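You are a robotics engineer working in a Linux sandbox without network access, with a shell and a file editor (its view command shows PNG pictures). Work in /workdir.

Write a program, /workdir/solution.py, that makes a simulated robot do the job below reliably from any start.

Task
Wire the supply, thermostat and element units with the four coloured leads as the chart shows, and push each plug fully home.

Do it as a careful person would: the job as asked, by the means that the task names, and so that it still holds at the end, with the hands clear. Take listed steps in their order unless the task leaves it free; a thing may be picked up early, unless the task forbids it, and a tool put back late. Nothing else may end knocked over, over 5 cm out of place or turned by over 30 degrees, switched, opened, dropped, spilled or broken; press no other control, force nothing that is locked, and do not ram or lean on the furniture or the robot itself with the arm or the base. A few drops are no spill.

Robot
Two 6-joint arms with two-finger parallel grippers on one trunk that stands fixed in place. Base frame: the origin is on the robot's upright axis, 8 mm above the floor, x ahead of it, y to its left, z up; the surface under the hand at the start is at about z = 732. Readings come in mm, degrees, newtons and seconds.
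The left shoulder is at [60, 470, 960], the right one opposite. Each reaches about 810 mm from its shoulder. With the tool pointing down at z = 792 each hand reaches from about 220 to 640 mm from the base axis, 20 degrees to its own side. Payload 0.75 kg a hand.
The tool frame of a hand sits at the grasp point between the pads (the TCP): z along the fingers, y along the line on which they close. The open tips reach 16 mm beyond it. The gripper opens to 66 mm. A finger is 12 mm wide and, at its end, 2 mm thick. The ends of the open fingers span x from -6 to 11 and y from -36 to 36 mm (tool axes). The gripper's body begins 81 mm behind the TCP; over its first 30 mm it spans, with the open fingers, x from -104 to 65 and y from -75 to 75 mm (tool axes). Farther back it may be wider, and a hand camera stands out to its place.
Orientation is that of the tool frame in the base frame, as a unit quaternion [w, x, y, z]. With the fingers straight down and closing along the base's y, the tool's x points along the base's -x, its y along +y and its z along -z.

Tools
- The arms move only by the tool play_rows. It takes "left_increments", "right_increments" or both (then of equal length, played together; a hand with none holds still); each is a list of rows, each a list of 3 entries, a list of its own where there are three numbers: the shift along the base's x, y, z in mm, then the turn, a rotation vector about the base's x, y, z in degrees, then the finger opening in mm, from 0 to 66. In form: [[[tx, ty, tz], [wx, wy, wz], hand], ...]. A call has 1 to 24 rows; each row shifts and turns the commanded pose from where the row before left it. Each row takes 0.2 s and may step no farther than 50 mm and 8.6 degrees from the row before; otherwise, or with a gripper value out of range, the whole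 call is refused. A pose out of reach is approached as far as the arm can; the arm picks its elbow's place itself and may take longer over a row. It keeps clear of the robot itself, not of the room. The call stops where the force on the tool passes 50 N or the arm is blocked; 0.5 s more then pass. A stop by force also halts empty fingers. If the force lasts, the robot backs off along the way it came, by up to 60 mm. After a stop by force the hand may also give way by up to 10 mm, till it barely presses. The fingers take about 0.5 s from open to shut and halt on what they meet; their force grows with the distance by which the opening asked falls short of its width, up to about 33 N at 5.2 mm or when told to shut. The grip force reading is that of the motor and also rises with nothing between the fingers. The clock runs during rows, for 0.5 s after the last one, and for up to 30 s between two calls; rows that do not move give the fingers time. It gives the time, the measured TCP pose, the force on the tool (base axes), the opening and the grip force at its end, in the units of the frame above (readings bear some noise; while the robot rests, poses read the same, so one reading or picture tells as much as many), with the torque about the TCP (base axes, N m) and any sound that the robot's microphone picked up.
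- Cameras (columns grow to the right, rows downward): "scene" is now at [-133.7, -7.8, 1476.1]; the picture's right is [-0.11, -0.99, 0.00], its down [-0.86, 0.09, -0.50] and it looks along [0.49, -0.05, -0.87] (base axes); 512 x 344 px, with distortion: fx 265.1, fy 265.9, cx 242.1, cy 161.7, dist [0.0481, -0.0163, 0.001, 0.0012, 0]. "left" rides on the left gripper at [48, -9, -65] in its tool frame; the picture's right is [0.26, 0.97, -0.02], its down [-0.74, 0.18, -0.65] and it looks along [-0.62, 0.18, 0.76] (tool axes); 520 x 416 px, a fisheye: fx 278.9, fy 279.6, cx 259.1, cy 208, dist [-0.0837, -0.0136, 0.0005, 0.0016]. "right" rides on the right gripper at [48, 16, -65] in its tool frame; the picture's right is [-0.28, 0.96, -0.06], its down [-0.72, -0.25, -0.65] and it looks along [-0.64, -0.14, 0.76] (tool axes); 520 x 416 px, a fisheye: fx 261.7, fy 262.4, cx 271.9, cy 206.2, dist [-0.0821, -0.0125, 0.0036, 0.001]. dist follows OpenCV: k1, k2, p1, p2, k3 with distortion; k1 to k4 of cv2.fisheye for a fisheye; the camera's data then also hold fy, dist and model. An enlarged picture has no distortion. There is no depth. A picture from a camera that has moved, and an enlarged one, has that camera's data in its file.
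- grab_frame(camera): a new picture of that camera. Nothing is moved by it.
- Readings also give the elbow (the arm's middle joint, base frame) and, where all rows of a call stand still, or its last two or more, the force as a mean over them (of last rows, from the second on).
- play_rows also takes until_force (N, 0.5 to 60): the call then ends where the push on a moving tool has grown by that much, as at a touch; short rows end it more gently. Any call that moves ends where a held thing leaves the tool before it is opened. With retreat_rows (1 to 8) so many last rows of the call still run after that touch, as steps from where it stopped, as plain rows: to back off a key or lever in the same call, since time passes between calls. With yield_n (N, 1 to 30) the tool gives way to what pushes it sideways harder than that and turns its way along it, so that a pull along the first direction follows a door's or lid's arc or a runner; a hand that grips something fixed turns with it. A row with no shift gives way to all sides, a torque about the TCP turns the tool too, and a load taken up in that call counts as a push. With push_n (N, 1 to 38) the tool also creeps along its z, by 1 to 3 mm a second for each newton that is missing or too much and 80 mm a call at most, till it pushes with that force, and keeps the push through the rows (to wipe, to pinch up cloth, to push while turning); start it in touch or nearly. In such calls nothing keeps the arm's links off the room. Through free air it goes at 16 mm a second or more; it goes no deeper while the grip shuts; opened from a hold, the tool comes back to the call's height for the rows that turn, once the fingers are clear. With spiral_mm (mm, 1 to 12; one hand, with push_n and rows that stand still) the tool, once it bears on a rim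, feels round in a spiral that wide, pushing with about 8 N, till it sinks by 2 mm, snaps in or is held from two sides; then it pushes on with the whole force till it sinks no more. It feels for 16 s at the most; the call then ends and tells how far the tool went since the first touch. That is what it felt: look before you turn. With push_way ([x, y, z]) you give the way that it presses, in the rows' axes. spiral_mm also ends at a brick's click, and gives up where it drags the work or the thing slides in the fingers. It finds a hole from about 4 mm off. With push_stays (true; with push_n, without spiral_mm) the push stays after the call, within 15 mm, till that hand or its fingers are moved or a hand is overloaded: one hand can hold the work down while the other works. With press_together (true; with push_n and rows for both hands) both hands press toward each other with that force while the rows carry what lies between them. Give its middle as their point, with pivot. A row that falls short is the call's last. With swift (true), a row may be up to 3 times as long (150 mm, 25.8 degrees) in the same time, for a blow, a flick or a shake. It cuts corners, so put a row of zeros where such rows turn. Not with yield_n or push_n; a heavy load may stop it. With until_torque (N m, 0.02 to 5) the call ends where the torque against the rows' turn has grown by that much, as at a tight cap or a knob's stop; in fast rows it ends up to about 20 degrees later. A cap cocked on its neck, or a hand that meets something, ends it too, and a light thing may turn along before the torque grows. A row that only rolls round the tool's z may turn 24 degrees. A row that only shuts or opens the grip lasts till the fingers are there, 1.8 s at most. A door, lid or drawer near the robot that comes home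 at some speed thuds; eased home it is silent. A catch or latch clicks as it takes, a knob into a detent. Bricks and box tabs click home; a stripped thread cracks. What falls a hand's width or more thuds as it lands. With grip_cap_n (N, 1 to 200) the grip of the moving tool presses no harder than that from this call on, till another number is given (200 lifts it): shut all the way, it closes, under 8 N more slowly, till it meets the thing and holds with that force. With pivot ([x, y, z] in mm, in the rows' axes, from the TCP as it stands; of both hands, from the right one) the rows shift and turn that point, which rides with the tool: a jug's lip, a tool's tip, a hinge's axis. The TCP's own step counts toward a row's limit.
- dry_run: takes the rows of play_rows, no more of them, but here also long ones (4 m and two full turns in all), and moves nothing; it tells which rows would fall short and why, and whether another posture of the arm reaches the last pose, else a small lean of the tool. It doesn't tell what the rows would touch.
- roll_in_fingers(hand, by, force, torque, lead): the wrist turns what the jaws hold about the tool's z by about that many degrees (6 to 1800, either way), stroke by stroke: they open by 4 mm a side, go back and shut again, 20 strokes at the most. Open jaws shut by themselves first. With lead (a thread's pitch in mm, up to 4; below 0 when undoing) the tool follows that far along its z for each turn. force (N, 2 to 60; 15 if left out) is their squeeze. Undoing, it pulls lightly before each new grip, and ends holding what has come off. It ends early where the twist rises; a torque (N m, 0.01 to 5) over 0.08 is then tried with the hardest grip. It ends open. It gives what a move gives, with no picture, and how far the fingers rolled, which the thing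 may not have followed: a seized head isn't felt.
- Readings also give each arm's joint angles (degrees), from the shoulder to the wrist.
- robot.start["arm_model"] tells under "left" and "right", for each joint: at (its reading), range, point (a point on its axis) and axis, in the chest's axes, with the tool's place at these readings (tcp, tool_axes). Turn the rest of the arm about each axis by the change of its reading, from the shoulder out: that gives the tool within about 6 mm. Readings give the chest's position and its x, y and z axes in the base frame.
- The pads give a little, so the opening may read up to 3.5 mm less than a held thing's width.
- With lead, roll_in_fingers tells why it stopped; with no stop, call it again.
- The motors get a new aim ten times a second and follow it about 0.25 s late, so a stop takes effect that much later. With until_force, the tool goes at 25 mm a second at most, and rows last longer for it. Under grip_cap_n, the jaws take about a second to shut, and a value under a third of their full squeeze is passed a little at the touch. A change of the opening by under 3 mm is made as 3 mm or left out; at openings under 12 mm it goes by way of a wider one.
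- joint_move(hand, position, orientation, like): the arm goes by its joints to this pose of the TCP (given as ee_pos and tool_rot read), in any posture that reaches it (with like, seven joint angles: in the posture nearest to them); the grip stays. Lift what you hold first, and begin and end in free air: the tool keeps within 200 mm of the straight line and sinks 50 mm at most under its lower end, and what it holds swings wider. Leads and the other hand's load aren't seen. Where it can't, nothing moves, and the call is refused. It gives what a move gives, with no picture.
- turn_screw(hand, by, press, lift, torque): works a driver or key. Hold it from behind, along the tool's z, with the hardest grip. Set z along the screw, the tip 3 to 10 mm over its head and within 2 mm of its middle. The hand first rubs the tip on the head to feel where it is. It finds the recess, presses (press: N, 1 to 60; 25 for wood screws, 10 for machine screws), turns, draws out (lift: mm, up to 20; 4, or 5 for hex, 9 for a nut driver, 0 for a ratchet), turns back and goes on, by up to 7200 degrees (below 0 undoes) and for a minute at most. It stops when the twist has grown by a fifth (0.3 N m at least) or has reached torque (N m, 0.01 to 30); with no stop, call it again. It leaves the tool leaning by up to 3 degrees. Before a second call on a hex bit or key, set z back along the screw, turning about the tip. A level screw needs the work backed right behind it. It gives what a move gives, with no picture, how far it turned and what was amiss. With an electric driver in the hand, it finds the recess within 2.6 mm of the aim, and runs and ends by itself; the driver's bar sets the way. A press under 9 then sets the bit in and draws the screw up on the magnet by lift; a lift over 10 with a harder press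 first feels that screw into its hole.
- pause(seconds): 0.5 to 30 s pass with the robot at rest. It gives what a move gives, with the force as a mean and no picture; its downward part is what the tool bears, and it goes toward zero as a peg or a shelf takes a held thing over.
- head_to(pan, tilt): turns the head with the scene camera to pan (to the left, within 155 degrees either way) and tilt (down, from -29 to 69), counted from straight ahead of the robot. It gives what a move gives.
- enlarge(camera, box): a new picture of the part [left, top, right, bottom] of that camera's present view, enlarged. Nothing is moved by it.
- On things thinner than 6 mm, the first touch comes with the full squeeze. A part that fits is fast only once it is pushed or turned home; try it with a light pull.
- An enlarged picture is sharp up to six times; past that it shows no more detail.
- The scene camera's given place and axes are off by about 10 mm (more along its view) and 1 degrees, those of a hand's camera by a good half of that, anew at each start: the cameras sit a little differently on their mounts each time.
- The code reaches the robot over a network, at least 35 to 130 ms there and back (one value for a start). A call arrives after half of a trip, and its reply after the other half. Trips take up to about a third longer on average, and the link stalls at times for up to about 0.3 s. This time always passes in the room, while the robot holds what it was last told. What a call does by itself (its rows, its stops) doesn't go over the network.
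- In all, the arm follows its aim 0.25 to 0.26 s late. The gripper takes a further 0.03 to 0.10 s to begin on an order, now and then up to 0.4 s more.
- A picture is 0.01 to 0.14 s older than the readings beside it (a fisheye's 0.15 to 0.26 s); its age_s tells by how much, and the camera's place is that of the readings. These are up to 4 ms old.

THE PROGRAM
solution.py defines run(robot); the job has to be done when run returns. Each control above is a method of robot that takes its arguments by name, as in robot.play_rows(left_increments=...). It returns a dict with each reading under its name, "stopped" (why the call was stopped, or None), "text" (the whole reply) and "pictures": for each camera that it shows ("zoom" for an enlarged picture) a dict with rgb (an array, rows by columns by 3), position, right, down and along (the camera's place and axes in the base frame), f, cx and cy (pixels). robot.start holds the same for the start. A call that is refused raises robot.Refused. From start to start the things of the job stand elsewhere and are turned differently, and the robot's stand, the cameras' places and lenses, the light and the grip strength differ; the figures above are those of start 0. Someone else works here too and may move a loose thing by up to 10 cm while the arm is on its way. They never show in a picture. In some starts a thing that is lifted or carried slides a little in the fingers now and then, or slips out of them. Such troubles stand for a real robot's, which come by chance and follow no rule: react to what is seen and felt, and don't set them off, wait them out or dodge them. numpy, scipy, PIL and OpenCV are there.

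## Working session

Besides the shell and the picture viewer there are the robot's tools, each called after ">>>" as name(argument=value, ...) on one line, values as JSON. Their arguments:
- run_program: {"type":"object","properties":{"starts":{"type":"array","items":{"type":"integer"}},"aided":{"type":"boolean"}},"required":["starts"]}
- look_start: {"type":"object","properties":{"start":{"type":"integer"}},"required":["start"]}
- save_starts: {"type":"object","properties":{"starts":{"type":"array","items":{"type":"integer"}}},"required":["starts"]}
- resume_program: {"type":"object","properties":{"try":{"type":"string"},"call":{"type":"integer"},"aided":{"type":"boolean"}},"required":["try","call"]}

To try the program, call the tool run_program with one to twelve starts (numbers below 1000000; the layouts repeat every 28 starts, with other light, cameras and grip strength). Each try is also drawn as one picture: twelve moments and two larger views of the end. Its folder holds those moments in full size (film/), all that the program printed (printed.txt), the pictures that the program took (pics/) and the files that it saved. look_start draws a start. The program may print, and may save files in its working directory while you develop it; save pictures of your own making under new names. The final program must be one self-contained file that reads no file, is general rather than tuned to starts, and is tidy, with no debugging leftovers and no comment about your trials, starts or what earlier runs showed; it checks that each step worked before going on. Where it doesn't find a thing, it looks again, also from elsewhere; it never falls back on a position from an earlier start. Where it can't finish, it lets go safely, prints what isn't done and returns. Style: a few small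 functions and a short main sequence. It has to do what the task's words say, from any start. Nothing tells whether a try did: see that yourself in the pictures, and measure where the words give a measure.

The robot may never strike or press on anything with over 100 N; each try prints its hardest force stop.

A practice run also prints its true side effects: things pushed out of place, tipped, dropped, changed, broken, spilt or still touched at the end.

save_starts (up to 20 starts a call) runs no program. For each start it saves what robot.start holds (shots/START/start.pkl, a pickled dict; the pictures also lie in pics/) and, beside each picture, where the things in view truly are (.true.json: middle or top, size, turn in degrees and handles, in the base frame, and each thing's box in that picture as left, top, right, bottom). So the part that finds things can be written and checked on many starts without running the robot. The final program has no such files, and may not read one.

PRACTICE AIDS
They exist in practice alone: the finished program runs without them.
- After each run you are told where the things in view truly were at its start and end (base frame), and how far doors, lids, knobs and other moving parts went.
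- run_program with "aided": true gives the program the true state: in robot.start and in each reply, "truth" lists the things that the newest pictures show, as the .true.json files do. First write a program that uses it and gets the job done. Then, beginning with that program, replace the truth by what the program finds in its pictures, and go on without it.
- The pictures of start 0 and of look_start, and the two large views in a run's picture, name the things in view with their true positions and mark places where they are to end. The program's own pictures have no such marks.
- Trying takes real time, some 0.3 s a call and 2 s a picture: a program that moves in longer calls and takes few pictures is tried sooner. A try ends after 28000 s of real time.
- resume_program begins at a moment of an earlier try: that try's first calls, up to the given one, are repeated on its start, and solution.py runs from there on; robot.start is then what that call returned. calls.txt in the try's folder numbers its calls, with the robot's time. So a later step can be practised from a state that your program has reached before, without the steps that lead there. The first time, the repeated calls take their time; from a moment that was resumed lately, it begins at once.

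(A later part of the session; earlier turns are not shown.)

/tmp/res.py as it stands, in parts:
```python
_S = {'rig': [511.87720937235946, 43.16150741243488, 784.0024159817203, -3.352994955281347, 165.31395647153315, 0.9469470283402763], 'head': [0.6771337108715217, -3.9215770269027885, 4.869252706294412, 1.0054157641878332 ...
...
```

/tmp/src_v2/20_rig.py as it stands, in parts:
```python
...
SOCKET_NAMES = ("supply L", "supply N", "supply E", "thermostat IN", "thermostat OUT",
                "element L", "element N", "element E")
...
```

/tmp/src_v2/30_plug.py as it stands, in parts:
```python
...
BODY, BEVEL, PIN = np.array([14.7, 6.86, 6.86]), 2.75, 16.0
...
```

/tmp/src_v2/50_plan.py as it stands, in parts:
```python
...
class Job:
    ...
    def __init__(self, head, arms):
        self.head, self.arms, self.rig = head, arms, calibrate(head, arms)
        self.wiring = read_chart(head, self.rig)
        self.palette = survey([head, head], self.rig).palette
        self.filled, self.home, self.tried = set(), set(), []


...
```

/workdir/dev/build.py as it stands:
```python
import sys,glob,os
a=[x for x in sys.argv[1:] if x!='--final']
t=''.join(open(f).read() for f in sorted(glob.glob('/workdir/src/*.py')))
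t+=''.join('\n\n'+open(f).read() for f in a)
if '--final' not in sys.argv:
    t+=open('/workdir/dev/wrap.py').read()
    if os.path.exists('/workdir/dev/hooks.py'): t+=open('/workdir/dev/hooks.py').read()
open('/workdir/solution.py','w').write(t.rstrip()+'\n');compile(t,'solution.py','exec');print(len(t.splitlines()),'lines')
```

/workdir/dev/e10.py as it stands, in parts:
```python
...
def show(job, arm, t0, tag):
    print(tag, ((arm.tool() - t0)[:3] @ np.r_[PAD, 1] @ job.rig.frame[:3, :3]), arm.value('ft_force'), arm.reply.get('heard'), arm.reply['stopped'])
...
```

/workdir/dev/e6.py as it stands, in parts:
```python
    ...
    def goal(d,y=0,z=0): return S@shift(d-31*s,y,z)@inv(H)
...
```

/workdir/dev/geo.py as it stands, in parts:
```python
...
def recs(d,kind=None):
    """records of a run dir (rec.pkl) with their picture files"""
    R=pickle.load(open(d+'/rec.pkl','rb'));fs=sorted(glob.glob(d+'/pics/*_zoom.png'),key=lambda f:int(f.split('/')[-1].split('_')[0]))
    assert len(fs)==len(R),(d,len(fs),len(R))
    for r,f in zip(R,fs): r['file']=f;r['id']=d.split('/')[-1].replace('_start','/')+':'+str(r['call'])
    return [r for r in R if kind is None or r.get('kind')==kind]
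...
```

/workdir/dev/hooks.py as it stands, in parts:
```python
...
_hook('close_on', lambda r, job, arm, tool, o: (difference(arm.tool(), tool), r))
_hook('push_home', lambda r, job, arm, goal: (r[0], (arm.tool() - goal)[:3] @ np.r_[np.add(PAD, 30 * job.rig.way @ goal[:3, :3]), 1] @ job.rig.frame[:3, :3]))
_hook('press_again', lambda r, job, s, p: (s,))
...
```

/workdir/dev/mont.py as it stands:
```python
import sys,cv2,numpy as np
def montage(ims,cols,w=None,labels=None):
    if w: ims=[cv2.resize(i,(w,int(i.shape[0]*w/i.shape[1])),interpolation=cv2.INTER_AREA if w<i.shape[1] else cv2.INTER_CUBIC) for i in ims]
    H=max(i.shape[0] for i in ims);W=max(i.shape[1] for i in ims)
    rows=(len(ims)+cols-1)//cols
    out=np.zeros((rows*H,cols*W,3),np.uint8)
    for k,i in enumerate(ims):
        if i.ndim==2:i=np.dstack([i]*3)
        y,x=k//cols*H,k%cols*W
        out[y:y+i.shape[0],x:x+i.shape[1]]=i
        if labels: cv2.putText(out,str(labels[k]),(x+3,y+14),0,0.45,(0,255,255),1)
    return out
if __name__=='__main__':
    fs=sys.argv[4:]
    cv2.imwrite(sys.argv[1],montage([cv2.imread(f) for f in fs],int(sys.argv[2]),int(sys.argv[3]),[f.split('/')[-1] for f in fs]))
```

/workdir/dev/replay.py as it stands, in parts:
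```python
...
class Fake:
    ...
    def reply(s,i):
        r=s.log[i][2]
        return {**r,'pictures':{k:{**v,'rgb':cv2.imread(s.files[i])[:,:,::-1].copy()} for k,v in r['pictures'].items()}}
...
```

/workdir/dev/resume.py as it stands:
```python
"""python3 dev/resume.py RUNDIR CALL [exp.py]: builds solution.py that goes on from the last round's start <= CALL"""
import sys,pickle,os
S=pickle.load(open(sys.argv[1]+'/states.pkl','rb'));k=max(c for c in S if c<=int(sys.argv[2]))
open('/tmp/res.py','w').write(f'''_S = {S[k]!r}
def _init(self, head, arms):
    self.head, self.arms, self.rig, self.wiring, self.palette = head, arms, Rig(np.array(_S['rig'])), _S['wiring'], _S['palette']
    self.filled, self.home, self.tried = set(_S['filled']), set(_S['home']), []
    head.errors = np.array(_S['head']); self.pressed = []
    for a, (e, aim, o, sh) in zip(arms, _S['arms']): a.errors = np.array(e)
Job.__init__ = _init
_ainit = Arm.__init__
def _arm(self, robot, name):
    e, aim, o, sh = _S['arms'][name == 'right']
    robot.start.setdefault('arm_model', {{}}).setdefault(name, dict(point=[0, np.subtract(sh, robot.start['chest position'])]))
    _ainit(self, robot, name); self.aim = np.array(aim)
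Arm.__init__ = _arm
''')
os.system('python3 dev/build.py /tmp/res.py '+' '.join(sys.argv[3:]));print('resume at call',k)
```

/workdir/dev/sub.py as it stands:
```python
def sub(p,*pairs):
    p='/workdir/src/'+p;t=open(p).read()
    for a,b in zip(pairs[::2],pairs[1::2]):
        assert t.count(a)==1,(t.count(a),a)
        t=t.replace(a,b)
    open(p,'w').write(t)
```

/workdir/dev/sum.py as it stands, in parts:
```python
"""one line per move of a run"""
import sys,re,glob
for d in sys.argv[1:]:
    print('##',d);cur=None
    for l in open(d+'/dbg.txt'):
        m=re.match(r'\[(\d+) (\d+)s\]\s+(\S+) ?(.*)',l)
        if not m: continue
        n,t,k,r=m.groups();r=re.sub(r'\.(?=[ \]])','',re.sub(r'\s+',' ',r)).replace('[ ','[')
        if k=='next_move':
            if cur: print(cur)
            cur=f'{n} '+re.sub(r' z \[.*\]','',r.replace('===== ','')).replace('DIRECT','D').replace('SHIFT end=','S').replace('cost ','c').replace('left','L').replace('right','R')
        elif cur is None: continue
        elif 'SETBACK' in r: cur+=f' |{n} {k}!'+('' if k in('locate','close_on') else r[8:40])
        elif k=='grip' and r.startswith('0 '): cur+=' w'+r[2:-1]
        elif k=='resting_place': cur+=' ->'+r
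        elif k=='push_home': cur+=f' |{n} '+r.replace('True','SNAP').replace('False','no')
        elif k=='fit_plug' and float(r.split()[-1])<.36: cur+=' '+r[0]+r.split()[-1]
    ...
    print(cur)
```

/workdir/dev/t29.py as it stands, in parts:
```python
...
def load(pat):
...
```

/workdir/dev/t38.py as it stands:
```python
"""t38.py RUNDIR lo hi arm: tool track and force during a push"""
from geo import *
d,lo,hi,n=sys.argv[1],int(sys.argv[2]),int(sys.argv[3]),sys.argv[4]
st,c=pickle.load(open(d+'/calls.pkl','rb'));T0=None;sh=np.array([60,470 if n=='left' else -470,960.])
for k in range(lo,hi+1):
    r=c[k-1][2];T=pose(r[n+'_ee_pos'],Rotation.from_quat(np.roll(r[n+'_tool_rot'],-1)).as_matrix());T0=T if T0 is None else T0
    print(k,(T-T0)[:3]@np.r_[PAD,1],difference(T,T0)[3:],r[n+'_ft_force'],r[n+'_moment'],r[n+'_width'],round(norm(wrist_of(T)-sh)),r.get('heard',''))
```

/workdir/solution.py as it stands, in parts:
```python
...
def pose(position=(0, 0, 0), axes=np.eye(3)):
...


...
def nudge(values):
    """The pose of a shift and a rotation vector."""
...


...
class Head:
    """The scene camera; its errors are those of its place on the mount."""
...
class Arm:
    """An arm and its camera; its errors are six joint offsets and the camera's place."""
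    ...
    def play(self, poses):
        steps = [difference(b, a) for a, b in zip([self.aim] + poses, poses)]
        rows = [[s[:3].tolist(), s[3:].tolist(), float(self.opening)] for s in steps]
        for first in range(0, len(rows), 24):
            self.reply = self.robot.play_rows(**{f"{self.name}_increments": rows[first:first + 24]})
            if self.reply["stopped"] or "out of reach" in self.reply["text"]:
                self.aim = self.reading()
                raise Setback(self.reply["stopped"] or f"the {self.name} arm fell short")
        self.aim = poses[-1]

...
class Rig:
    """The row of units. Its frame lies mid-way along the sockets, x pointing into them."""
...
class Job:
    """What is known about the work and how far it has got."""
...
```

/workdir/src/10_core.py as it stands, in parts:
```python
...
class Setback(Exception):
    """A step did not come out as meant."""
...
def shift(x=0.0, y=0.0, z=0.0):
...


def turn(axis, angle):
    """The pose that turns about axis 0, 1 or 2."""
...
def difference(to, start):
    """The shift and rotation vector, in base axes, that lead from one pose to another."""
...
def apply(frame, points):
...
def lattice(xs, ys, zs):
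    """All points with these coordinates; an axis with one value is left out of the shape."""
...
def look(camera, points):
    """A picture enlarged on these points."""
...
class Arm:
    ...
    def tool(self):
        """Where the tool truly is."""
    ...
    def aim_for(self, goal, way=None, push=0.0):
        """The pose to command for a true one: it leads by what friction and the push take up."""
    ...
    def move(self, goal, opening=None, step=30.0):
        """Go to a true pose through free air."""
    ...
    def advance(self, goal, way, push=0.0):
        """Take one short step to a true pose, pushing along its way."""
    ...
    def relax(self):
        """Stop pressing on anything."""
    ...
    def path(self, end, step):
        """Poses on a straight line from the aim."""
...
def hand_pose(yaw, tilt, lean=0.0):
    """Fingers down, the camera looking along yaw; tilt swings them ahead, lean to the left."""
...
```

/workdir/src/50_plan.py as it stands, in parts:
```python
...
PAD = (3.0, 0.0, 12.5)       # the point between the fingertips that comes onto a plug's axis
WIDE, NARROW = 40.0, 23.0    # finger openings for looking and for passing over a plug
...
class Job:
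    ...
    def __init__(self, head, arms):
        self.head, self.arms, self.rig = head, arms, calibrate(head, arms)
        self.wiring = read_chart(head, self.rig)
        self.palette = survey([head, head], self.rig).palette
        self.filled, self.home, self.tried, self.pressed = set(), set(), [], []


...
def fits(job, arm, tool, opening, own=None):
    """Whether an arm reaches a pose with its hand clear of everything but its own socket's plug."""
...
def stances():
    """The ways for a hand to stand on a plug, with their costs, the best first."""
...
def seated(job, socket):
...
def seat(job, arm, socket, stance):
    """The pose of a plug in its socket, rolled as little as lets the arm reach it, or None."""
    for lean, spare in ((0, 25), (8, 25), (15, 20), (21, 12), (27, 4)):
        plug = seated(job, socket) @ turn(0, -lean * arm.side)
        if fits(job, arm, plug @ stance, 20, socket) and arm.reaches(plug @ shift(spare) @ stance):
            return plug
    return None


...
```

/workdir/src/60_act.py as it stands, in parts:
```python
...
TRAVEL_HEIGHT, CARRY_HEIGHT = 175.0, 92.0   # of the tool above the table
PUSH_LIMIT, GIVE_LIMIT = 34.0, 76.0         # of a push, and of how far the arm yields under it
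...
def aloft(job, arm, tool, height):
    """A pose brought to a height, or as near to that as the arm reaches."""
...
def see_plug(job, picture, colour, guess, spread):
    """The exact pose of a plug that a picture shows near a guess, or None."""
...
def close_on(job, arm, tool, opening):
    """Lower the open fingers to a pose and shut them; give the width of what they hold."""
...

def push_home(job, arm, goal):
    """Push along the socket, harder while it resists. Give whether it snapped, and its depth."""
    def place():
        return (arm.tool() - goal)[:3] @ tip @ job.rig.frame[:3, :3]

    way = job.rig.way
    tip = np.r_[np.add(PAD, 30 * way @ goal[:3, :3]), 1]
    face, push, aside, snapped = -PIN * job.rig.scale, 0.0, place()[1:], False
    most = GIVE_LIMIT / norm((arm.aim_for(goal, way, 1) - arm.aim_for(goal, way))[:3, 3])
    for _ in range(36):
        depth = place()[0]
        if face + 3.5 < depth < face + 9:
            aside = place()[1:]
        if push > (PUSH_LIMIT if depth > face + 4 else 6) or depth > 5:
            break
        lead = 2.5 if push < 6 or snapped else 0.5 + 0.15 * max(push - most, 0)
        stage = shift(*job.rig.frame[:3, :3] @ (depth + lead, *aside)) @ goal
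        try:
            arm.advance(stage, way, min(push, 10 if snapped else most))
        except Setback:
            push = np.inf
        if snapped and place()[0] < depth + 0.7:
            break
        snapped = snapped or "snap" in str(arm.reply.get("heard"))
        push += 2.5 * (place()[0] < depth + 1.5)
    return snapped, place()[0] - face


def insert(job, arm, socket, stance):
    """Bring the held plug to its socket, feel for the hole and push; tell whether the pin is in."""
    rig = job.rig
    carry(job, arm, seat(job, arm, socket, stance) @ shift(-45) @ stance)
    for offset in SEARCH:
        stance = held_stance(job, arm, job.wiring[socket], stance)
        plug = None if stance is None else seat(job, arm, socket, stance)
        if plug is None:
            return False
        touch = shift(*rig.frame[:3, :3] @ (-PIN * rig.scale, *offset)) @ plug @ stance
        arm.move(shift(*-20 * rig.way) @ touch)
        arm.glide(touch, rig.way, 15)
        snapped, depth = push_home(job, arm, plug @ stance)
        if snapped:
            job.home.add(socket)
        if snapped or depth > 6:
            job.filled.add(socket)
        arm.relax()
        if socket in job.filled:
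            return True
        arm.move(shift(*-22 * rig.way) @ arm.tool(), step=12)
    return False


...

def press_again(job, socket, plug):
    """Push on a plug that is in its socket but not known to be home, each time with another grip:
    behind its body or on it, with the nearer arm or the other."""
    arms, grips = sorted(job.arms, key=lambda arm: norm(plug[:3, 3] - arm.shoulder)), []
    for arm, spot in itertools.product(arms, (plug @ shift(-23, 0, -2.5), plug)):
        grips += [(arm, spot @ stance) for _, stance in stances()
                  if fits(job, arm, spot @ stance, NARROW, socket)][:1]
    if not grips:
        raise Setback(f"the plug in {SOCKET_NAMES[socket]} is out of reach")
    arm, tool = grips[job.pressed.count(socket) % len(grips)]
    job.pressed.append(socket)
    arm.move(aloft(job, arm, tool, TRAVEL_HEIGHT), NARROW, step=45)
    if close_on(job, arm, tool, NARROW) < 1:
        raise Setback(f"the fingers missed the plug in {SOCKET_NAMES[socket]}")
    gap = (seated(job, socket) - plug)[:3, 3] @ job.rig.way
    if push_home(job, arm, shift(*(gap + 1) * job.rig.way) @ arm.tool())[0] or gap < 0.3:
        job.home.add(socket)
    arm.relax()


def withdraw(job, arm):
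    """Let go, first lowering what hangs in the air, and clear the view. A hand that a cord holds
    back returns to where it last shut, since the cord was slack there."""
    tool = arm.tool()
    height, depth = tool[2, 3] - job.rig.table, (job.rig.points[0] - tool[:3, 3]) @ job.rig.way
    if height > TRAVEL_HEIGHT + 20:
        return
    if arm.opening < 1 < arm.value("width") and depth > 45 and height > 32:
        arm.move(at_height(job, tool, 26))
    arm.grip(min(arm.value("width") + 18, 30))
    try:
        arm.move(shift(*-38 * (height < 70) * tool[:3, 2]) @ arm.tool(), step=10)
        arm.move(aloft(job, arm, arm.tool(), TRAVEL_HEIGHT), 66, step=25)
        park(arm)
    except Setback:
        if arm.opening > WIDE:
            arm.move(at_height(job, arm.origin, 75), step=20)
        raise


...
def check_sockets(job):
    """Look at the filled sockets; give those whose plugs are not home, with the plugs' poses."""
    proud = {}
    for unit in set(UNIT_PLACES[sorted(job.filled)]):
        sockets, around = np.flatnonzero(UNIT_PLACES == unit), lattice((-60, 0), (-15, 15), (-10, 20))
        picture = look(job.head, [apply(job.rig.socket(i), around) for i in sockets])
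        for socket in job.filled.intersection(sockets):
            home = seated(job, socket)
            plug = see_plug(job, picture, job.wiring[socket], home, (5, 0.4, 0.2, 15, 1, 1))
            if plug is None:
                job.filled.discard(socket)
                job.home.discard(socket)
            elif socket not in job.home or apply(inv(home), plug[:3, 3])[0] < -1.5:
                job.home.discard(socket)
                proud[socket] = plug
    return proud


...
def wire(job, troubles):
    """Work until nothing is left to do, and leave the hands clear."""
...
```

```bash
cd /workdir && cat > dev/resume2.py <<'EOF'
"""python3 dev/resume2.py RUNDIR CALL exp.py..: solution.py that resumes at exactly CALL and calls experiment(job)"""
from geo import *
import os
d,call=sys.argv[1],int(sys.argv[2]);S=pickle.load(open(d+'/states.pkl','rb'));k=max(c for c in S if c<=call);s=S[k]
st,c=pickle.load(open(d+'/calls.pkl','rb'));arms=[]
for n,(e,aim,o,sh) in zip(('left','right'),s['arms']):
    aim=np.array(aim)
    for name,kw,r in c[k:call]:
        for t,w,o in kw.get(n+'_increments',[]): aim=pose(aim[:3,3]+t,(nudge(np.r_[0,0,0,w])@aim)[:3,:3])
    arms.append((e,aim.tolist(),o,sh))
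s['arms']=arms
open('/tmp/res.py','w').write(f'''_S = {s!r}
def run(robot):
    job = Job.__new__(Job); job.arms = []
    for name, (e, aim, o, sh) in zip(('left', 'right'), _S['arms']):
        robot.start.setdefault('arm_model', {{}}).setdefault(name, dict(point=[0, np.subtract(sh, robot.start['chest position'])]))
        a = Arm(robot, name); a.aim, a.errors, a.opening = np.array(aim), np.array(e), o; job.arms.append(a)
    job.head, job.rig, job.wiring, job.palette = Head(robot), Rig(np.array(_S['rig'])), _S['wiring'], _S['palette']
    job.filled, job.home, job.tried, job.pressed = set(_S['filled']), set(_S['home']), [], []
    job.head.errors = np.array(_S['head'])
    experiment(job)
''')
os.system('python3 dev/build.py /tmp/res.py '+' '.join(sys.argv[3:]))
EOF
grep -E '^\[(27[5-9]|28[0-9]|29[0-9]|30[0-9]|32[0-5]) ' runs/022_start16/dbg.txt | tr -s ' ' | grep -v 'adv' | cut -c1-120; python3 dev/t38.py runs/022_start16 286 302 right;  python3 dev/t38.py runs/022_start16 319 324 right
```

```text
[275 273s] grip 0 12.10
[275 273s] close_on [ 0.11 0.61 -0.44 -0.34 -0.03 0.05] 12.72
[278 280s] carry 12.1 [1.26 1.45 4.14]
[279 280s] fit_plug right [ 0.66 -0.15 0.25 -0.07 -1.36 -0.38] 0.40
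[302 298s] push_home False [-1.67 -0.14 -0.75]
[304 301s] grip 22.10 22.10
[308 307s] fit_plug scene [ 0.91 -0.18 0. 2.46 -0.41 0.23] 0.41
[309 307s] fit_plug scene [ 0.7 0.01 0.01 0.24 -0.47 -0.59] 0.44
[309 307s] fit_plug scene [ 1.28 -0.45 0.01 1.3 -0.66 -0.48] 0.41
[323 320s] HEARD snap None
[324 321s] push_home True [ 0.47 -0.07 -0.34]
[325 322s] press_again 5
286 [0. 0. 0.] [0. 0. 0.] [-8.0, -8.1, 2.1] [0.2, -0.15, 0.16] 12.1 428 
287 [ 2.9 -0.4  0.3] [0. 0. 0.] [-8.3, -8.3, 2.5] [0.22, -0.16, 0.17] 12.1 430 
288 [ 4.9 -1.3  0.5] [0. 0. 0.] [-9.1, -7.8, 2.4] [0.17, -0.11, 0.17] 12.1 431 
289 [ 6.6  -0.88  0.7 ] [ 0.09 -0.01  0.14] [-9.3, -7.8, 2.3] [0.2, -0.17, 0.19] 12.1 432 
290 [ 7.98 -0.5   0.9 ] [ 0.03  0.11 -0.11] [-9.4, -8.4, 3.4] [0.19, -0.18, 0.15] 12.1 434 
291 [ 9.82 -0.8   1.19] [-0.04  0.36  0.35] [-11.3, -7.4, 3.4] [-0.09, 0.0, 0.03] 12.1 436 
292 [10.83 -0.89  1.19] [0.   0.34 0.11] [-12.2, -7.5, 2.3] [-0.04, -0.01, 0.05] 12.1 436 
293 [12.93 -0.89  1.09] [ 0.05  0.34 -0.11] [-14.3, -10.1, 3.1] [0.24, -0.15, 0.17] 12.1 438 
294 [13.08 -0.79  1.18] [ 0.12  0.56 -0.33] [-14.6, -6.8, 3.8] [-0.01, 0.16, -0.19] 12.1 439 
295 [13.4  -0.89  1.08] [ 0.08  0.45 -0.22] [-18.6, -10.2, 3.7] [0.21, -0.13, 0.05] 12.1 439 
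296 [14.03 -0.99  0.99] [ 0.07  0.34 -0.22] [-21.7, -10.5, 1.8] [0.27, -0.05, 0.14] 12.1 439 
297 [14.1  -0.89  0.98] [ 0.11  0.45 -0.33] [-19.4, -6.1, 2.4] [-0.08, 0.39, -0.26] 12.1 439 
298 [15.2  -1.09  0.88] [ 0.08  0.47 -0.21] [-27.8, -11.7, 2.4] [0.28, -0.13, 0.11] 12.1 440 
299 [16.1  -1.29  0.88] [ 0.11  0.45 -0.33] [-30.2, -12.6, 1.0] [0.22, -0.34, 0.08] 12.1 440 
300 [16.28 -1.29  0.78] [ 0.12  0.56 -0.33] [-35.6, -13.3, 3.4] [0.36, -0.08, 0.16] 12.1 441 
301 [16.38 -1.19  0.78] [ 0.14  0.56 -0.45] [-33.0, -8.6, 4.3] [-0.15, 0.26, -0.13] 12.1 441 
302 [16.48 -1.19  0.78] [ 0.14  0.56 -0.45] [-41.1, -15.6, 3.9] [0.25, -0.26, 0.1] 12.1 441 
319 [0. 0. 0.] [0. 0. 0.] [0.8, 1.7, 6.5] [-0.26, 0.13, -0.25] 12.4 425 
320 [ 0.13  0.1  -0.19] [ 0.04 -0.1  -0.23] [-7.4, -4.0, 7.0] [-0.06, 0.08, -0.19] 12.4 425 
321 [ 0.3  0.  -0.2] [ 0.03  0.   -0.11] [-9.3, -3.5, 6.0] [-0.36, -0.05, -0.12] 12.4 425 
322 [ 1.13 -0.38 -0.09] [ 0.13 -0.12 -0.09] [-11.5, -5.7, 4.9] [-0.14, 0.2, -0.18] 12.4 425 
323 [ 3.83 -0.58 -0.19] [ 0.13 -0.12 -0.09] [-15.4, -8.1, 2.9] [0.2, 0.0, 0.25] 12.4 427 snap
324 [ 4.  -0.4 -0.3] [ 0.05  0.01 -0.22] [-16.2, -6.8, 8.1] [0.2, 0.29, -0.03] 12.4 428 
```

```bash
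cd /workdir && cat > /tmp/x.py <<'EOF'
def experiment(job):
    arm, socket, way = job.arms[1], 5, job.rig.way
    S = job.rig.socket(socket); t0 = arm.tool()
    def see():
        p = look(arm, apply(S, lattice((-50, 10), (-16, 16), (-12, 12))))
        home = seated(job, socket)
        plug = see_plug(job, p, job.wiring[socket], home @ shift(-3), (2.5, 0.6, 0.8, 1.5, 4, 0.8))
        print('plug', None if plug is None else difference(inv(home) @ plug, pose()))
    see()
    rot = lambda v: S @ shift(-5) @ nudge(np.r_[0, 0, 0, v]) @ inv(S @ shift(-5))
    for v, s in (((0, 0, 0), (0, 0)), ((0, -1.5, 0), (0, 0)), ((0, 1.5, 0), (0, 0)), ((0, 0, 1.5), (0, 0)), ((0, 0, -1.5), (0, 0)), ((0, 0, 0), (0, 4)), ((0, 0, 0), (0, -4))):
        for _ in range(2):
            arm.advance(shift(1, *s) @ rot(v) @ t0, way, 15); show(job, arm, t0, (v, s))
    see()
EOF
python3 dev/resume2.py runs/022_start16 301 dev/e10.py /tmp/x.py; grep -E '^\[31[0-9] ' runs/022_start16/dbg.txt | tr -s ' ' | grep -v 'adv' | cut -c1-120
```

```text
1343 lines
[310 307s] fit_plug scene [-3.5 0.02 0.01 3.32 -0.2 -0.02] 0.41
[310 307s] fit_plug scene [ 1.08 -0.2 0.02 -9.76 -0.81 -1.16] 0.41
[319 317s] grip 0 12.40
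[319 317s] close_on [ 0.96 0.14 0.45 0.39 -0.15 -0.12] 13.04
```

>>> resume_program(try="022_start16", call=301)

```text
start 16: the program ran to its end; ended at 311 s after 20 calls; force stops 0; side effects: rig red lead b is still touched; picture: runs/031_start16/film.png
truly, at the start (base frame, mm): blue lead middle [253.0, 46.0, 736.0]; blue plug middle [288.0, 257.0, 740.0], turned 21.0 degrees; blue plug middle [221.0, -176.0, 740.0], turned -140.0 degrees; red lead middle [337.0, 13.0, 736.0]; red plug middle [340.0, 179.0, 740.0], turned 156.0 degrees; red plug middle [331.0, -152.0, 740.0], turned 161.0 degrees; green lead middle [399.0, -34.0, 736.0]; green plug middle [377.0, 193.0, 740.0], turned -118.0 degrees; green plug middle [412.0, -264.0, 740.0], turned 65.0 degrees; brown lead middle [454.0, -85.0, 736.0]; brown plug middle [475.0, 109.0, 740.0], turned 4.0 degrees; brown plug middle [436.0, -278.0, 740.0], turned -91.0 degrees
truly, at the end (base frame, mm): blue lead middle [253.0, 46.0, 736.0]; blue plug middle [288.0, 257.0, 740.0], turned 21.0 degrees; red lead middle [368.0, -74.0, 750.0]; red plug middle [329.0, 81.0, 740.0], turned 31.0 degrees; red plug middle [476.0, -172.0, 776.0], turned 27.0 degrees; green lead middle [390.0, -82.0, 753.0]; green plug middle [505.0, 70.0, 776.0], turned 107.0 degrees; green plug middle [465.0, -257.0, 776.0], turned -116.0 degrees; brown lead middle [409.0, 80.0, 754.0]; brown plug middle [515.0, 155.0, 776.0], turned -87.0 degrees; brown plug middle [493.0, -27.0, 776.0], turned 86.0 degrees; wiring chart middle [745.0, -21.0, 865.0], turned -102.0 degrees
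plug [-2.    0.1  -0.07 -0.43 -0.12 -0.39]
((0, 0, 0), (0, 0)) [0.14 0.04 0.03] [-19.9  -5.5   2.5] None None
((0, 0, 0), (0, 0)) [0.14 0.04 0.03] [-19.5  -5.    1.6] None None
((0, -1.5, 0), (0, 0)) [ 3.3   0.11 -0.41] [-10.5   2.5   1.5] snap None
((0, -1.5, 0), (0, 0)) [ 3.32  0.14 -0.4 ] [-12.7   0.5   0.2] None None
((0, 1.5, 0), (0, 0)) [ 3.08 -0.41 -0.02] [-20.1  -8.   -2. ] None None
((0, 1.5, 0), (0, 0)) [ 3.09 -0.41 -0.02] [-19.1  -7.   -2.6] None None
((0, 0, 1.5), (0, 0)) [ 3.62 -0.11 -0.47] [-9.2  5.8  4.3] None None
((0, 0, 1.5), (0, 0)) [ 3.63 -0.21 -0.57] [-9.3  6.1  4.5] None None
((0, 0, -1.5), (0, 0)) [ 3.33  0.14 -0.29] [-18.3  -5.6  -1.8] None None
((0, 0, -1.5), (0, 0)) [ 3.36  0.11 -0.26] [-18.6  -7.1  -1.5] None None
((0, 0, 0), (0, 4)) [ 3.62 -0.12 -0.41] [-11.2   2.3  -1.5] None None
((0, 0, 0), (0, 4)) [ 3.61 -0.12 -0.42] [-13.2  -1.2  -1.2] None None
((0, 0, 0), (0, -4)) [ 3.69  0.02 -0.52] [-17.3  -2.5   7.4] None None
((0, 0, 0), (0, -4)) [ 3.66  0.15 -0.54] [-17.1  -1.    7.3] None None
plug [ 0.43  0.51 -0.55 -0.07 -0.25 -0.71]
```

```bash
cd /workdir && python3 - <<'EOF'
import sys,re;sys.path.insert(0,'dev')
from sub import sub
t=open('src/60_act.py').read()
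a=t.index('def push_home');b=t.index('def insert')
t=t[:a]+'''def rocking(job, socket, step):
    """A slight tilt about a socket, another way at each step, which keeps a pin from binding."""
    angle, middle = np.radians(100 * step), job.rig.socket(socket)
    return middle @ turn(1, -0.7 - 1.4 * np.cos(angle)) @ turn(2, 1.4 * np.sin(angle)) @ inv(middle)


def push_home(job, arm, socket, goal):
    """Push along a socket, harder and rocking while it resists; give whether the plug snapped in,
    and how deep its pin is."""
    def place():
        return (arm.tool() - goal)[:3] @ tip @ job.rig.frame[:3, :3] + (pin, 0, 0)

    way, pin = job.rig.way, PIN * job.rig.scale
    tip = np.r_[np.add(PAD, 30 * way @ goal[:3, :3]), 1]
    give = norm((arm.aim_for(goal, way, 1) - arm.aim_for(goal, way))[:3, 3])
    aside, stalls, snapped = place()[1:], 0, False
    for _ in range(40):
        depth = place()[0]
        if 3.5 < depth < 9:
            aside = place()[1:]
        if stalls > (19 if depth > 4 else 2) or depth > pin + 5:
            break
        rock = stalls > 2 and not snapped
        stage = shift(*job.rig.frame[:3, :3] @ (depth - pin + (1 if rock else 2.5), *aside)) @ goal
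        push = min(2.5 * stalls, GIVE_LIMIT / give, 10 if snapped else PUSH_LIMIT)
        try:
            arm.advance(rocking(job, socket, stalls) @ stage if rock else stage, way, push)
        except Setback:
            stalls = np.inf
        if snapped and place()[0] < depth + 0.7:
            break
        snapped = snapped or "snap" in str(arm.reply.get("heard"))
        stalls += place()[0] < depth + 1.5
    return snapped, place()[0]


'''+t[b:]
a=t.index('def press_again');b=t.index('def withdraw')
t=t[:a]+'''def press_again(job, socket, gap):
    """Take a plug that is in its socket, by the look of it gap mm short of home, and push it on."""
    home = seated(job, socket)
    arms = sorted(job.arms, key=lambda arm: norm(home[:3, 3] - arm.shoulder))
    for arm, lean, tilt in itertools.product(arms, (14, 0, 25), (34, 27, 20)):
        tool = home @ shift(-gap) @ hand_pose(0, tilt, -lean * arm.side) @ inv(shift(*PAD))
        if fits(job, arm, tool, NARROW, socket):
            arm.move(aloft(job, arm, tool, TRAVEL_HEIGHT), NARROW, step=45)
            if close_on(job, arm, tool, NARROW + 4) < 11.3:
                break
            if push_home(job, arm, socket, shift(*gap * job.rig.way) @ arm.tool())[0] or gap < 0.3:
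                job.home.add(socket)
            arm.relax()
            return
    raise Setback(f"the plug in {SOCKET_NAMES[socket]} could not be gripped")


'''+t[b:]
open('src/60_act.py','w').write(t)
sub('60_act.py','push_home(job, arm, plug @ stance)','push_home(job, arm, socket, plug @ stance)',
'''give those whose plugs are not home, with the plugs' poses."""''','''give those whose plugs are not home, each with how far it lacks."""''',
'''            if plug is None:
                job.filled.discard(socket)
                job.home.discard(socket)
            elif socket not in job.home or apply(inv(home), plug[:3, 3])[0] < -1.5:
                job.home.discard(socket)
                proud[socket] = plug
''','''            gap = np.inf if plug is None else (home - plug)[:3, 3] @ job.rig.way
            if gap > 1.5:
                job.home.discard(socket)
            if plug is None:
                job.filled.discard(socket)
            elif socket not in job.home:
                proud[socket] = gap
''')
sub('50_plan.py','self.tried, self.pressed = set(), set(), [], []','self.tried = set(), set(), []',
'((0, 25), (8, 25), (15, 20), (21, 12), (27, 4))','((0, 60), (8, 50), (15, 20), (21, 12), (27, 4), (0, 10))')
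h=open('dev/hooks.py').read()
h=h.replace("lambda r, job, arm, goal: (r[0], (arm.tool()","lambda r, job, arm, s, goal: (r[0], (arm.tool()")
open('dev/hooks.py','w').write(h)
EOF
python3 dev/resume.py runs/023_start24 560
```

```text
1289 lines
resume at call 558
```

>>> resume_program(try="023_start24", call=558)

```text
start 24: the program ran to its end; ended at 855 s after 284 calls; force stops 0; side effects: none; picture: runs/032_start24/film.png
truly, at the start (base frame, mm): blue lead middle [256.0, 130.0, 741.0]; blue plug middle [291.0, 346.0, 745.0], turned -53.0 degrees; blue plug middle [289.0, -99.0, 745.0], turned -41.0 degrees; red lead middle [351.0, 183.0, 743.0]; red plug middle [432.0, 322.0, 745.0], turned -42.0 degrees; red plug middle [308.0, 35.0, 746.0], turned -100.0 degrees; green lead middle [371.0, 50.0, 742.0]; green plug middle [322.0, 281.0, 745.0], turned -87.0 degrees; green plug middle [330.0, -143.0, 745.0], turned -96.0 degrees; brown lead middle [464.0, 132.0, 741.0]; brown plug middle [528.0, 315.0, 745.0], turned -119.0 degrees; brown plug middle [432.0, -59.0, 745.0], turned -119.0 degrees
truly, at the end (base frame, mm): blue lead middle [407.0, 51.0, 760.0]; blue plug middle [514.0, 204.0, 781.0], turned 42.0 degrees; blue plug middle [491.0, -125.0, 780.0], turned 142.0 degrees; red lead middle [413.0, -32.0, 761.0]; red plug middle [501.0, 16.0, 780.0], turned -92.0 degrees; red plug middle [494.0, -82.0, 781.0], turned 87.0 degrees; green lead middle [428.0, -16.0, 768.0]; green plug middle [510.0, 162.0, 781.0], turned 53.0 degrees; green plug middle [489.0, -167.0, 781.0], turned 88.0 degrees; brown lead middle [415.0, 161.0, 758.0]; brown plug middle [517.0, 247.0, 781.0], turned 82.0 degrees; brown plug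 middle [504.0, 63.0, 781.0], turned -97.0 degrees
All eight plugs are home.
```

```bash
cd /workdir && python3 dev/sum.py runs/032_start24 | cut -c1-500; python3 dev/t37.py runs/032_start24; grep -E 'adv [1-9]|push_home' runs/032_start24/dbg.txt | tr -s ' ' | cut -c1-110 | head -64
```

```text
## runs/032_start24
40 blue 6 R D [293 -88 747 -95] c605 w12.2 |67 no [-12.46 1.09 -0.81] |93 SNAP [1.08 1.52 -0.93]
103 blue 1 L D [298 266 747 100] c0 w12.2 |138 SNAP [1.68 0.02 -0.82]
148 green 2 L D [328 278 747 115] c623 w12.2 |175 no [-13.08 -1.12 -1 ] |196 SNAP [1.16 -0.12 -1.2 ]
206 green 7 R D [342 -151 747 -160] c79 w12.2 ->[324 -86 747 177] s0.35
238 green 7 R D [326 -92 747 155] c39 w12.6 |276 SNAP [4.63 0.92 -1.39]
032_start24 l23 r20 l18 l13 r18
[20 568s] adv 2.50 [-2.31 -0.74 -0.42 0.35 0.27 0.47] [-10.1 9.6 5. ] 
[21 568s] adv 5.00 [-2.39 -0.72 -0.29 0.27 0.62 0.4 ] [-20.4 17.1 5.6] 
[22 569s] adv 7.50 [-0.25 -1.17 -1.03 -0.03 0.59 1.39] [-7.7 -0.7 7.4] 
[23 570s] adv 10.00 [-1.15 -0.43 -0.99 0.19 0.31 0.14] [-20.3 15.2 4.3] 
[24 571s] adv 12.50 [-0.86 -0.45 -0.94 0.46 0.17 -0.05] [-24.1 16.4 3.8] 
[25 572s] adv 15.00 [-0.32 -1.28 -1.41 0.05 0.5 1.55] [-15.8 0.9 7.7] 
[26 573s] adv 17.50 [-0.45 -1.19 -1.19 -0.09 0.94 1.63] [-22.3 4.4 10.1] 
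[27 574s] adv 20.00 [-1.3 -0.39 -1.23 0.51 0.37 0.19] [-32.2 21. 3.5] 
[28 575s] adv 22.50 [ 0.68 -0.73 -0.92 0.3 0.05 0.67] [-29.7 14.5 -0.2] 
[29 576s] adv 22.50 [ 1.23 -0.48 -0.95 0.06 0.18 0.71] [-32.7 19.2 0.3] snap
[30 577s] adv 10 [-2.16 -0.36 -0.84 0.32 0.5 0.71] [-17.9 11.3 4.6] 
[30 577s] push_home True [ 0.7 0. -1.17]
[66 617s] adv 2.50 [-2.34 0.66 0.52 -0.07 0.64 -0.27] [-17.5 -12.5 5.2] 
[67 618s] adv 5.00 [-2.1 0.83 0.21 -0.02 0.75 -0.5 ] [-19.1 -12.1 6.6] 
[67 618s] push_home False [-12.46 1.09 -0.81]
[82 630s] adv 2.50 [-1.34 0.07 -0.7 -0.16 0.11 -0.31] [-10.8 -7. 2.6] 
[83 630s] adv 5.00 [-0.71 0.38 -0.04 -0.07 0.32 -0.3 ] [-14.3 -8.3 3.5] 
[84 631s] adv 5.00 [-0.82 0.35 0.2 0.09 0.21 -0.5 ] [-15.7 -11.2 5.1] 
[85 632s] adv 5.00 [-0.61 0.36 -0.07 0.33 0.31 -0.57] [-17.7 -12.7 4. ] 
[86 633s] adv 5.00 [-2.27 0.64 -0.08 0.24 0.41 -0.72] [-20.8 -13.8 5.8] 
[87 634s] adv 7.50 [-0.4 0.74 -0.19 0.47 0.9 -0.96] [-12.1 -3.8 5.5] 
[88 634s] adv 10.00 [ 0.11 1.55 -0.61 0.17 0.61 -1.95] [-10.9 2.7 9.5] 
[89 635s] adv 12.50 [ 0.42 0.92 -0.18 0.21 0.05 -0.68] [-26.2 -13.2 0.6] 
[90 636s] adv 15.00 [-0.62 0.71 -0.07 0.08 0.63 0.55] [-29.3 -15.6 2.2] 
[91 636s] adv 17.50 [-0.44 1.38 -0.51 -0.01 1.19 -0.99] [-18.5 1.7 8. ] 
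[92 637s] adv 20.00 [ 3.17 1.29 -0.72 -0.04 0.12 -1.08] [-24.1 -5.4 2.6] snap
[93 638s] adv 10 [-2.47 0.81 -0.52 -0.37 0.41 0.65] [-31.6 -18.9 6.8] 
[93 638s] push_home True [ 1.08 1.52 -0.93]
[129 678s] adv 2.50 [-0.17 0.39 0.33 0.16 0.58 0.19] [-9.8 4.5 3. ] 
[130 679s] adv 2.50 [-1.15 -0.24 -0.13 0.24 0.43 0.33] [-15.4 9.2 4.8] 
[131 680s] adv 5.00 [-1.3 -0.02 0.64 0.31 0.57 0.12] [-11.9 5. 3.5] 
[132 681s] adv 7.50 [ 2.8 -0.49 0.04 -0.12 0.49 0.94] [-4.3 -1.3 2. ] 
[133 681s] adv 7.50 [-0.88 -0.2 -0.16 -0.06 0.5 0.72] [-18.3 7.2 4.8] 
[134 682s] adv 10.00 [-0.92 -0.37 0.2 -0.37 0.59 0.4 ] [-21.7 10.1 1.4] 
[135 683s] adv 12.50 [-0.53 -0.27 -0.17 -0.14 0.07 0.07] [-26.7 11.8 1.6] 
[136 684s] adv 15.00 [ 0.53 -0.79 0.06 -0.2 0.61 1.22] [-19.4 3.6 1.7] 
[137 684s] adv 17.50 [ 2.72 -0.7 0.01 -0.33 0.74 1.22] [-19.7 2.8 2.8] snap
[138 685s] adv 10 [-2.81 -0.08 -0.05 0.28 0.57 0.03] [-28.4 14. 5.2] 
[138 685s] push_home True [ 1.68 0.02 -0.82]
[174 724s] adv 2.50 [-2.35 -0.88 0.04 0.33 0.57 0.05] [-11.3 6.5 6.1] 
[175 725s] adv 5.00 [-2.26 -0.87 0.01 0.07 0.58 0.23] [-16.7 8.8 6.4] 
[175 725s] push_home False [-13.08 -1.12 -1. ]
[189 737s] adv 2.50 [-0.78 -0.14 0.68 0.06 0.29 0.39] [-11. 7.2 2.8] 
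[190 737s] adv 2.50 [-0.34 -0.19 -0.01 0.02 0.18 0.62] [-15.8 10.4 3.4] 
[191 738s] adv 2.50 [-0.87 -0.38 0.11 0.03 0.17 0.63] [-15.2 9.1 3.6] 
[192 739s] adv 2.50 [-1.44 -0.4 0.11 0.17 0.41 0.67] [-17.1 8.6 6. ] 
[193 740s] adv 5.00 [-2.1 -0.4 0.22 0.29 0.51 0.71] [-23. 12.7 6.8] 
[194 741s] adv 7.50 [ 3.99 -0.78 -0.28 -0.13 0.58 0.97] [-2.6 -3.2 5.3] 
[195 742s] adv 7.50 [-0.2 -0.15 -0.41 -0.16 0.37 0.48] [-19.5 8.8 3.9] snap
[196 742s] adv 10.00 [-2.1 -0.42 -0.73 0.08 0.54 0.22] [-30.1 16.1 5.9] 
[196 742s] push_home True [ 1.16 -0.12 -1.2 ]
[266 838s] adv 2.50 [-1.74 0.44 0.19 -0.04 0.22 -0.21] [-13. -9.6 5.2] 
[267 839s] adv 5.00 [-1.22 0.4 0.21 0.15 0.18 -0.38] [-16.6 -10.1 6. ] 
[268 839s] adv 7.50 [ 1.38 0.42 -0.04 -0.27 0.46 -0.02] [-16.1 -10.8 3.9] 
[269 840s] adv 7.50 [-0.92 0.81 -0.18 -0.12 0.45 -0.33] [-21.7 -12.8 7.8] 
[270 841s] adv 10.00 [ 0.76 1.41 -0.81 -0.04 0.18 -1.41] [-12.6 3.2 2.7] 
[271 842s] adv 10.00 [-0.79 1.48 -1.08 0.01 0.19 -1.26] [-19.2 -3. 4.2] 
[272 842s] adv 12.50 [-0.18 1.21 -1.37 -0.63 -0.18 -0.47] [-21.6 -6. 4.5] 
[273 843s] adv 15.00 [-0.92 0.98 -0.97 -0.48 0.59 0.28] [-24.6 -12. 4.5] 
[274 844s] adv 17.50 [-0.44 1.61 -1.02 0.58 0.92 -1.39] [-24.4 -4.7 4.3] 
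[275 845s] adv 20.00 [ 3.12 1.11 -1.81 0.4 -0.3 -1.65] [-19.2 2.8 -0.5] snap
[276 846s] adv 10 [-2.38 0.64 -1.76 -0.68 0.12 0.01] [-24.6 -12.1 8.7] 
[276 846s] push_home True [ 4.63 0.92 -1.39]
```

```bash
cd /workdir; grep -E '^\[2(1[0-9]|2[0-9]|5[0-5]) ' runs/032_start24/dbg.txt | grep -v adv | tr -s ' ' | cut -c1-120; python3 - <<'EOF'
import sys;sys.path.insert(0,'dev')
from geo import *
R=[r for r in recs('runs/032_start24') if 204<=r['call']<=260 and r.get('kind') in('survey','locate','held_stance')]
R=[r for i,r in enumerate(R) if r['kind']!='survey' or (i+1<len(R) and R[i+1]['kind']=='survey')][:8]
cv2.imwrite('view/m.png',montage([cv2.imread(r['file']) for r in R],3,440,[r['id'] for r in R]))
EOF
cat > /tmp/x.py <<'EOF'
def experiment(job):
    arm = job.arms[1]; job.filled.add(5); job.home.add(5)
    arm.origin = shift(343, 138, 738) @ turn(2, 85) @ next(stances())[1]
    wire(job, (Setback,)); print(sorted(job.home))
EOF
python3 dev/resume2.py runs/023_start18 249 /tmp/x.py
```

```text
[210 761s] fit_plug right [ 2.26 0.36 -0.01 -0.92 0.29 -3.82] 0.53
[210 761s] locate [ 2.26 0.36 0. 0. 0. -3.82]
[218 768s] grip 0 12.20
[218 768s] close_on [ 0.54 -0.97 -0.85 -0.41 0.16 0.18] 12.88
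[222 778s] carry 12.2 [2.5 1.48 4.8 ]
[223 778s] fit_plug right [-0.54 -0.29 0.11 -0.34 0.06 0.69] 0.51
[223 778s] resting_place [324. -86. 747. 177.]
[228 790s] carry 12.2 [2.56 2.2 4.57]
[229 792s] grip 30 30.20
[252 827s] carry 12.6 [2. 2.74 4.43]
[253 827s] fit_plug right [ 0.5 -0.4 3.47 0.3 20.26 0.11] 0.41
1292 lines
```

View /workdir/view/m.png

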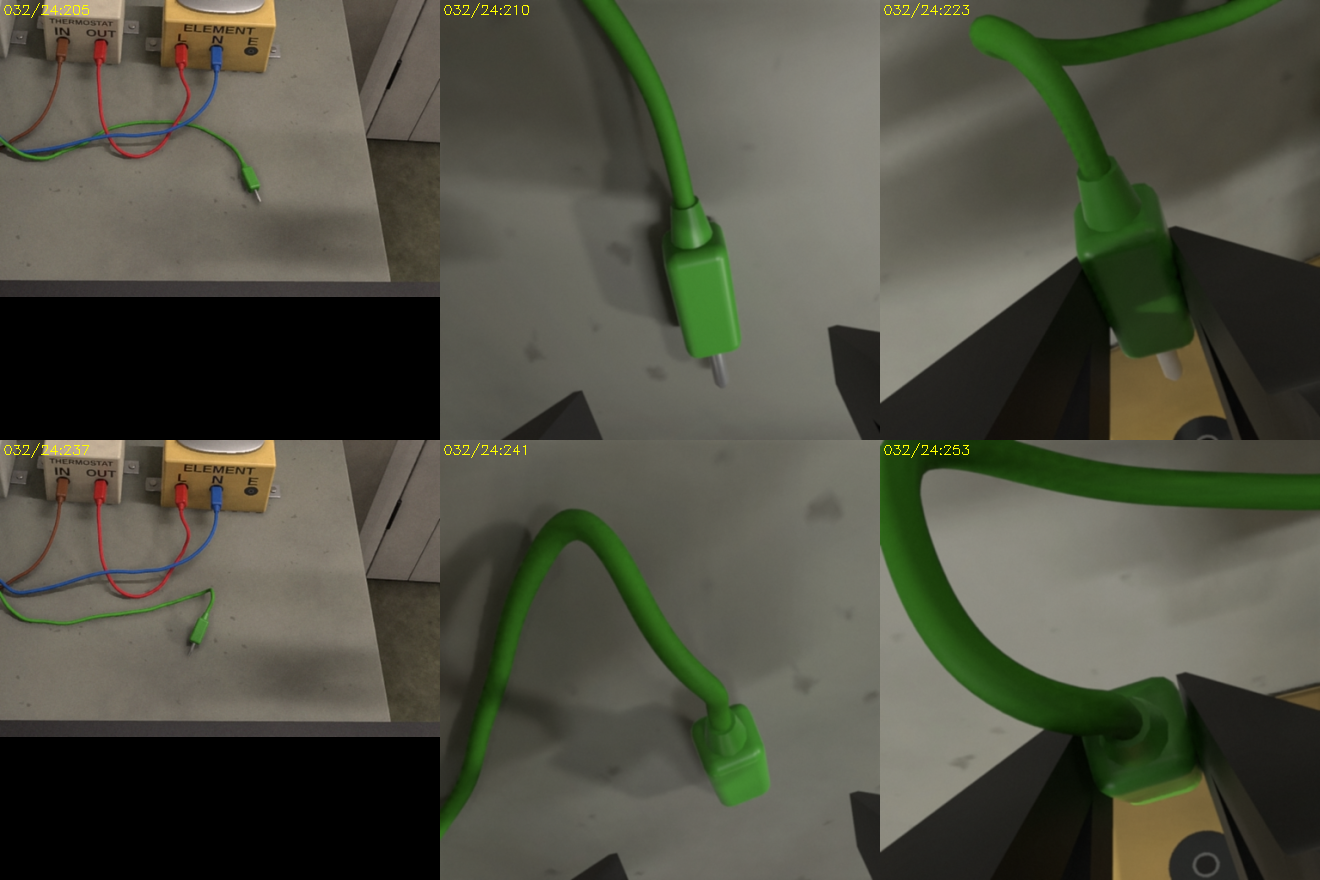

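>>> resume_program(try="023_start18", call=249)

```text
start 18: the program ran to its end; ended at 1644 s after 970 calls; force stops 1, the hardest at 50 N; side effects: none; picture: runs/033_start18/film.png
truly, at the start (base frame, mm): blue lead middle [235.0, -61.0, 739.0]; blue plug middle [194.0, 169.0, 743.0], turned 69.0 degrees; blue plug middle [261.0, -289.0, 743.0], turned -26.0 degrees; red lead middle [340.0, 51.0, 741.0]; red plug middle [348.0, 214.0, 743.0], turned 113.0 degrees; red plug middle [293.0, -103.0, 743.0], turned -107.0 degrees; green lead middle [307.0, 50.0, 739.0]; green plug middle [252.0, 289.0, 743.0], turned -14.0 degrees; green plug middle [362.0, -189.0, 743.0], turned 107.0 degrees; brown lead middle [443.0, 44.0, 739.0]; brown plug middle [378.0, 211.0, 743.0], turned -93.0 degrees; brown plug middle [381.0, -124.0, 743.0], turned -75.0 degrees
truly, at the end (base frame, mm): blue lead middle [433.0, -268.0, 733.0]; blue plug middle [429.0, -339.0, 554.0], turned 107.0 degrees; blue plug middle [500.0, -137.0, 780.0], turned -93.0 degrees; red lead middle [404.0, -45.0, 765.0]; red plug middle [491.0, 4.0, 780.0], turned 92.0 degrees; red plug middle [497.0, -94.0, 779.0], turned 124.0 degrees; green lead middle [397.0, -23.0, 755.0]; green plug middle [482.0, 149.0, 779.0], turned -66.0 degrees; green plug middle [503.0, -180.0, 779.0], turned 166.0 degrees; brown lead middle [412.0, 98.0, 774.0]; brown plug middle [476.0, 235.0, 779.0], turned -85.0 degrees; brown plug middle [487.0, 52.0, 779.0], turned 96.0 degrees
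Trying again: stopped in row 6 (right hand): the force on the tool passed its limit at 50 N (the readings are from after the stop); the commanded pose is now the measured one.
Trying again: the blue lead no longer lies where it was seen.
Trying again: the blue lead no longer lies where it was seen.
Trying again: the blue lead no longer lies where it was seen.
Trying again: the blue lead no longer lies where it was seen.
Trying again: the blue lead no longer lies where it was seen.
Trying again: the blue lead no longer lies where it was seen.
Trying again: the blue lead no longer lies where it was seen.
Trying again: the blue lead no longer lies where it was seen.
Trying again: the blue lead no longer lies where it was seen.
Trying again: the blue lead no longer lies where it was seen.
Trying again: the blue lead no longer lies where it was seen.
Trying again: the blue lead no longer lies where it was seen.
Trying again: the blue lead no longer lies where it was seen.
Trying again: the blue lead no longer lies where it was seen.
Trying again: the blue lead no longer lies where it was seen.
Trying again: the blue lead no longer lies where it was seen.
Trying again: the blue lead no longer lies where it was seen.
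Trying again: the blue lead no longer lies where it was seen.
Trying again: the blue lead no longer lies where it was seen.
Trying again: the blue lead no longer lies where it was seen.
Trying again: the blue lead no longer lies where it was seen.
[0, 2, 3, 4, 5, 6, 7]
```

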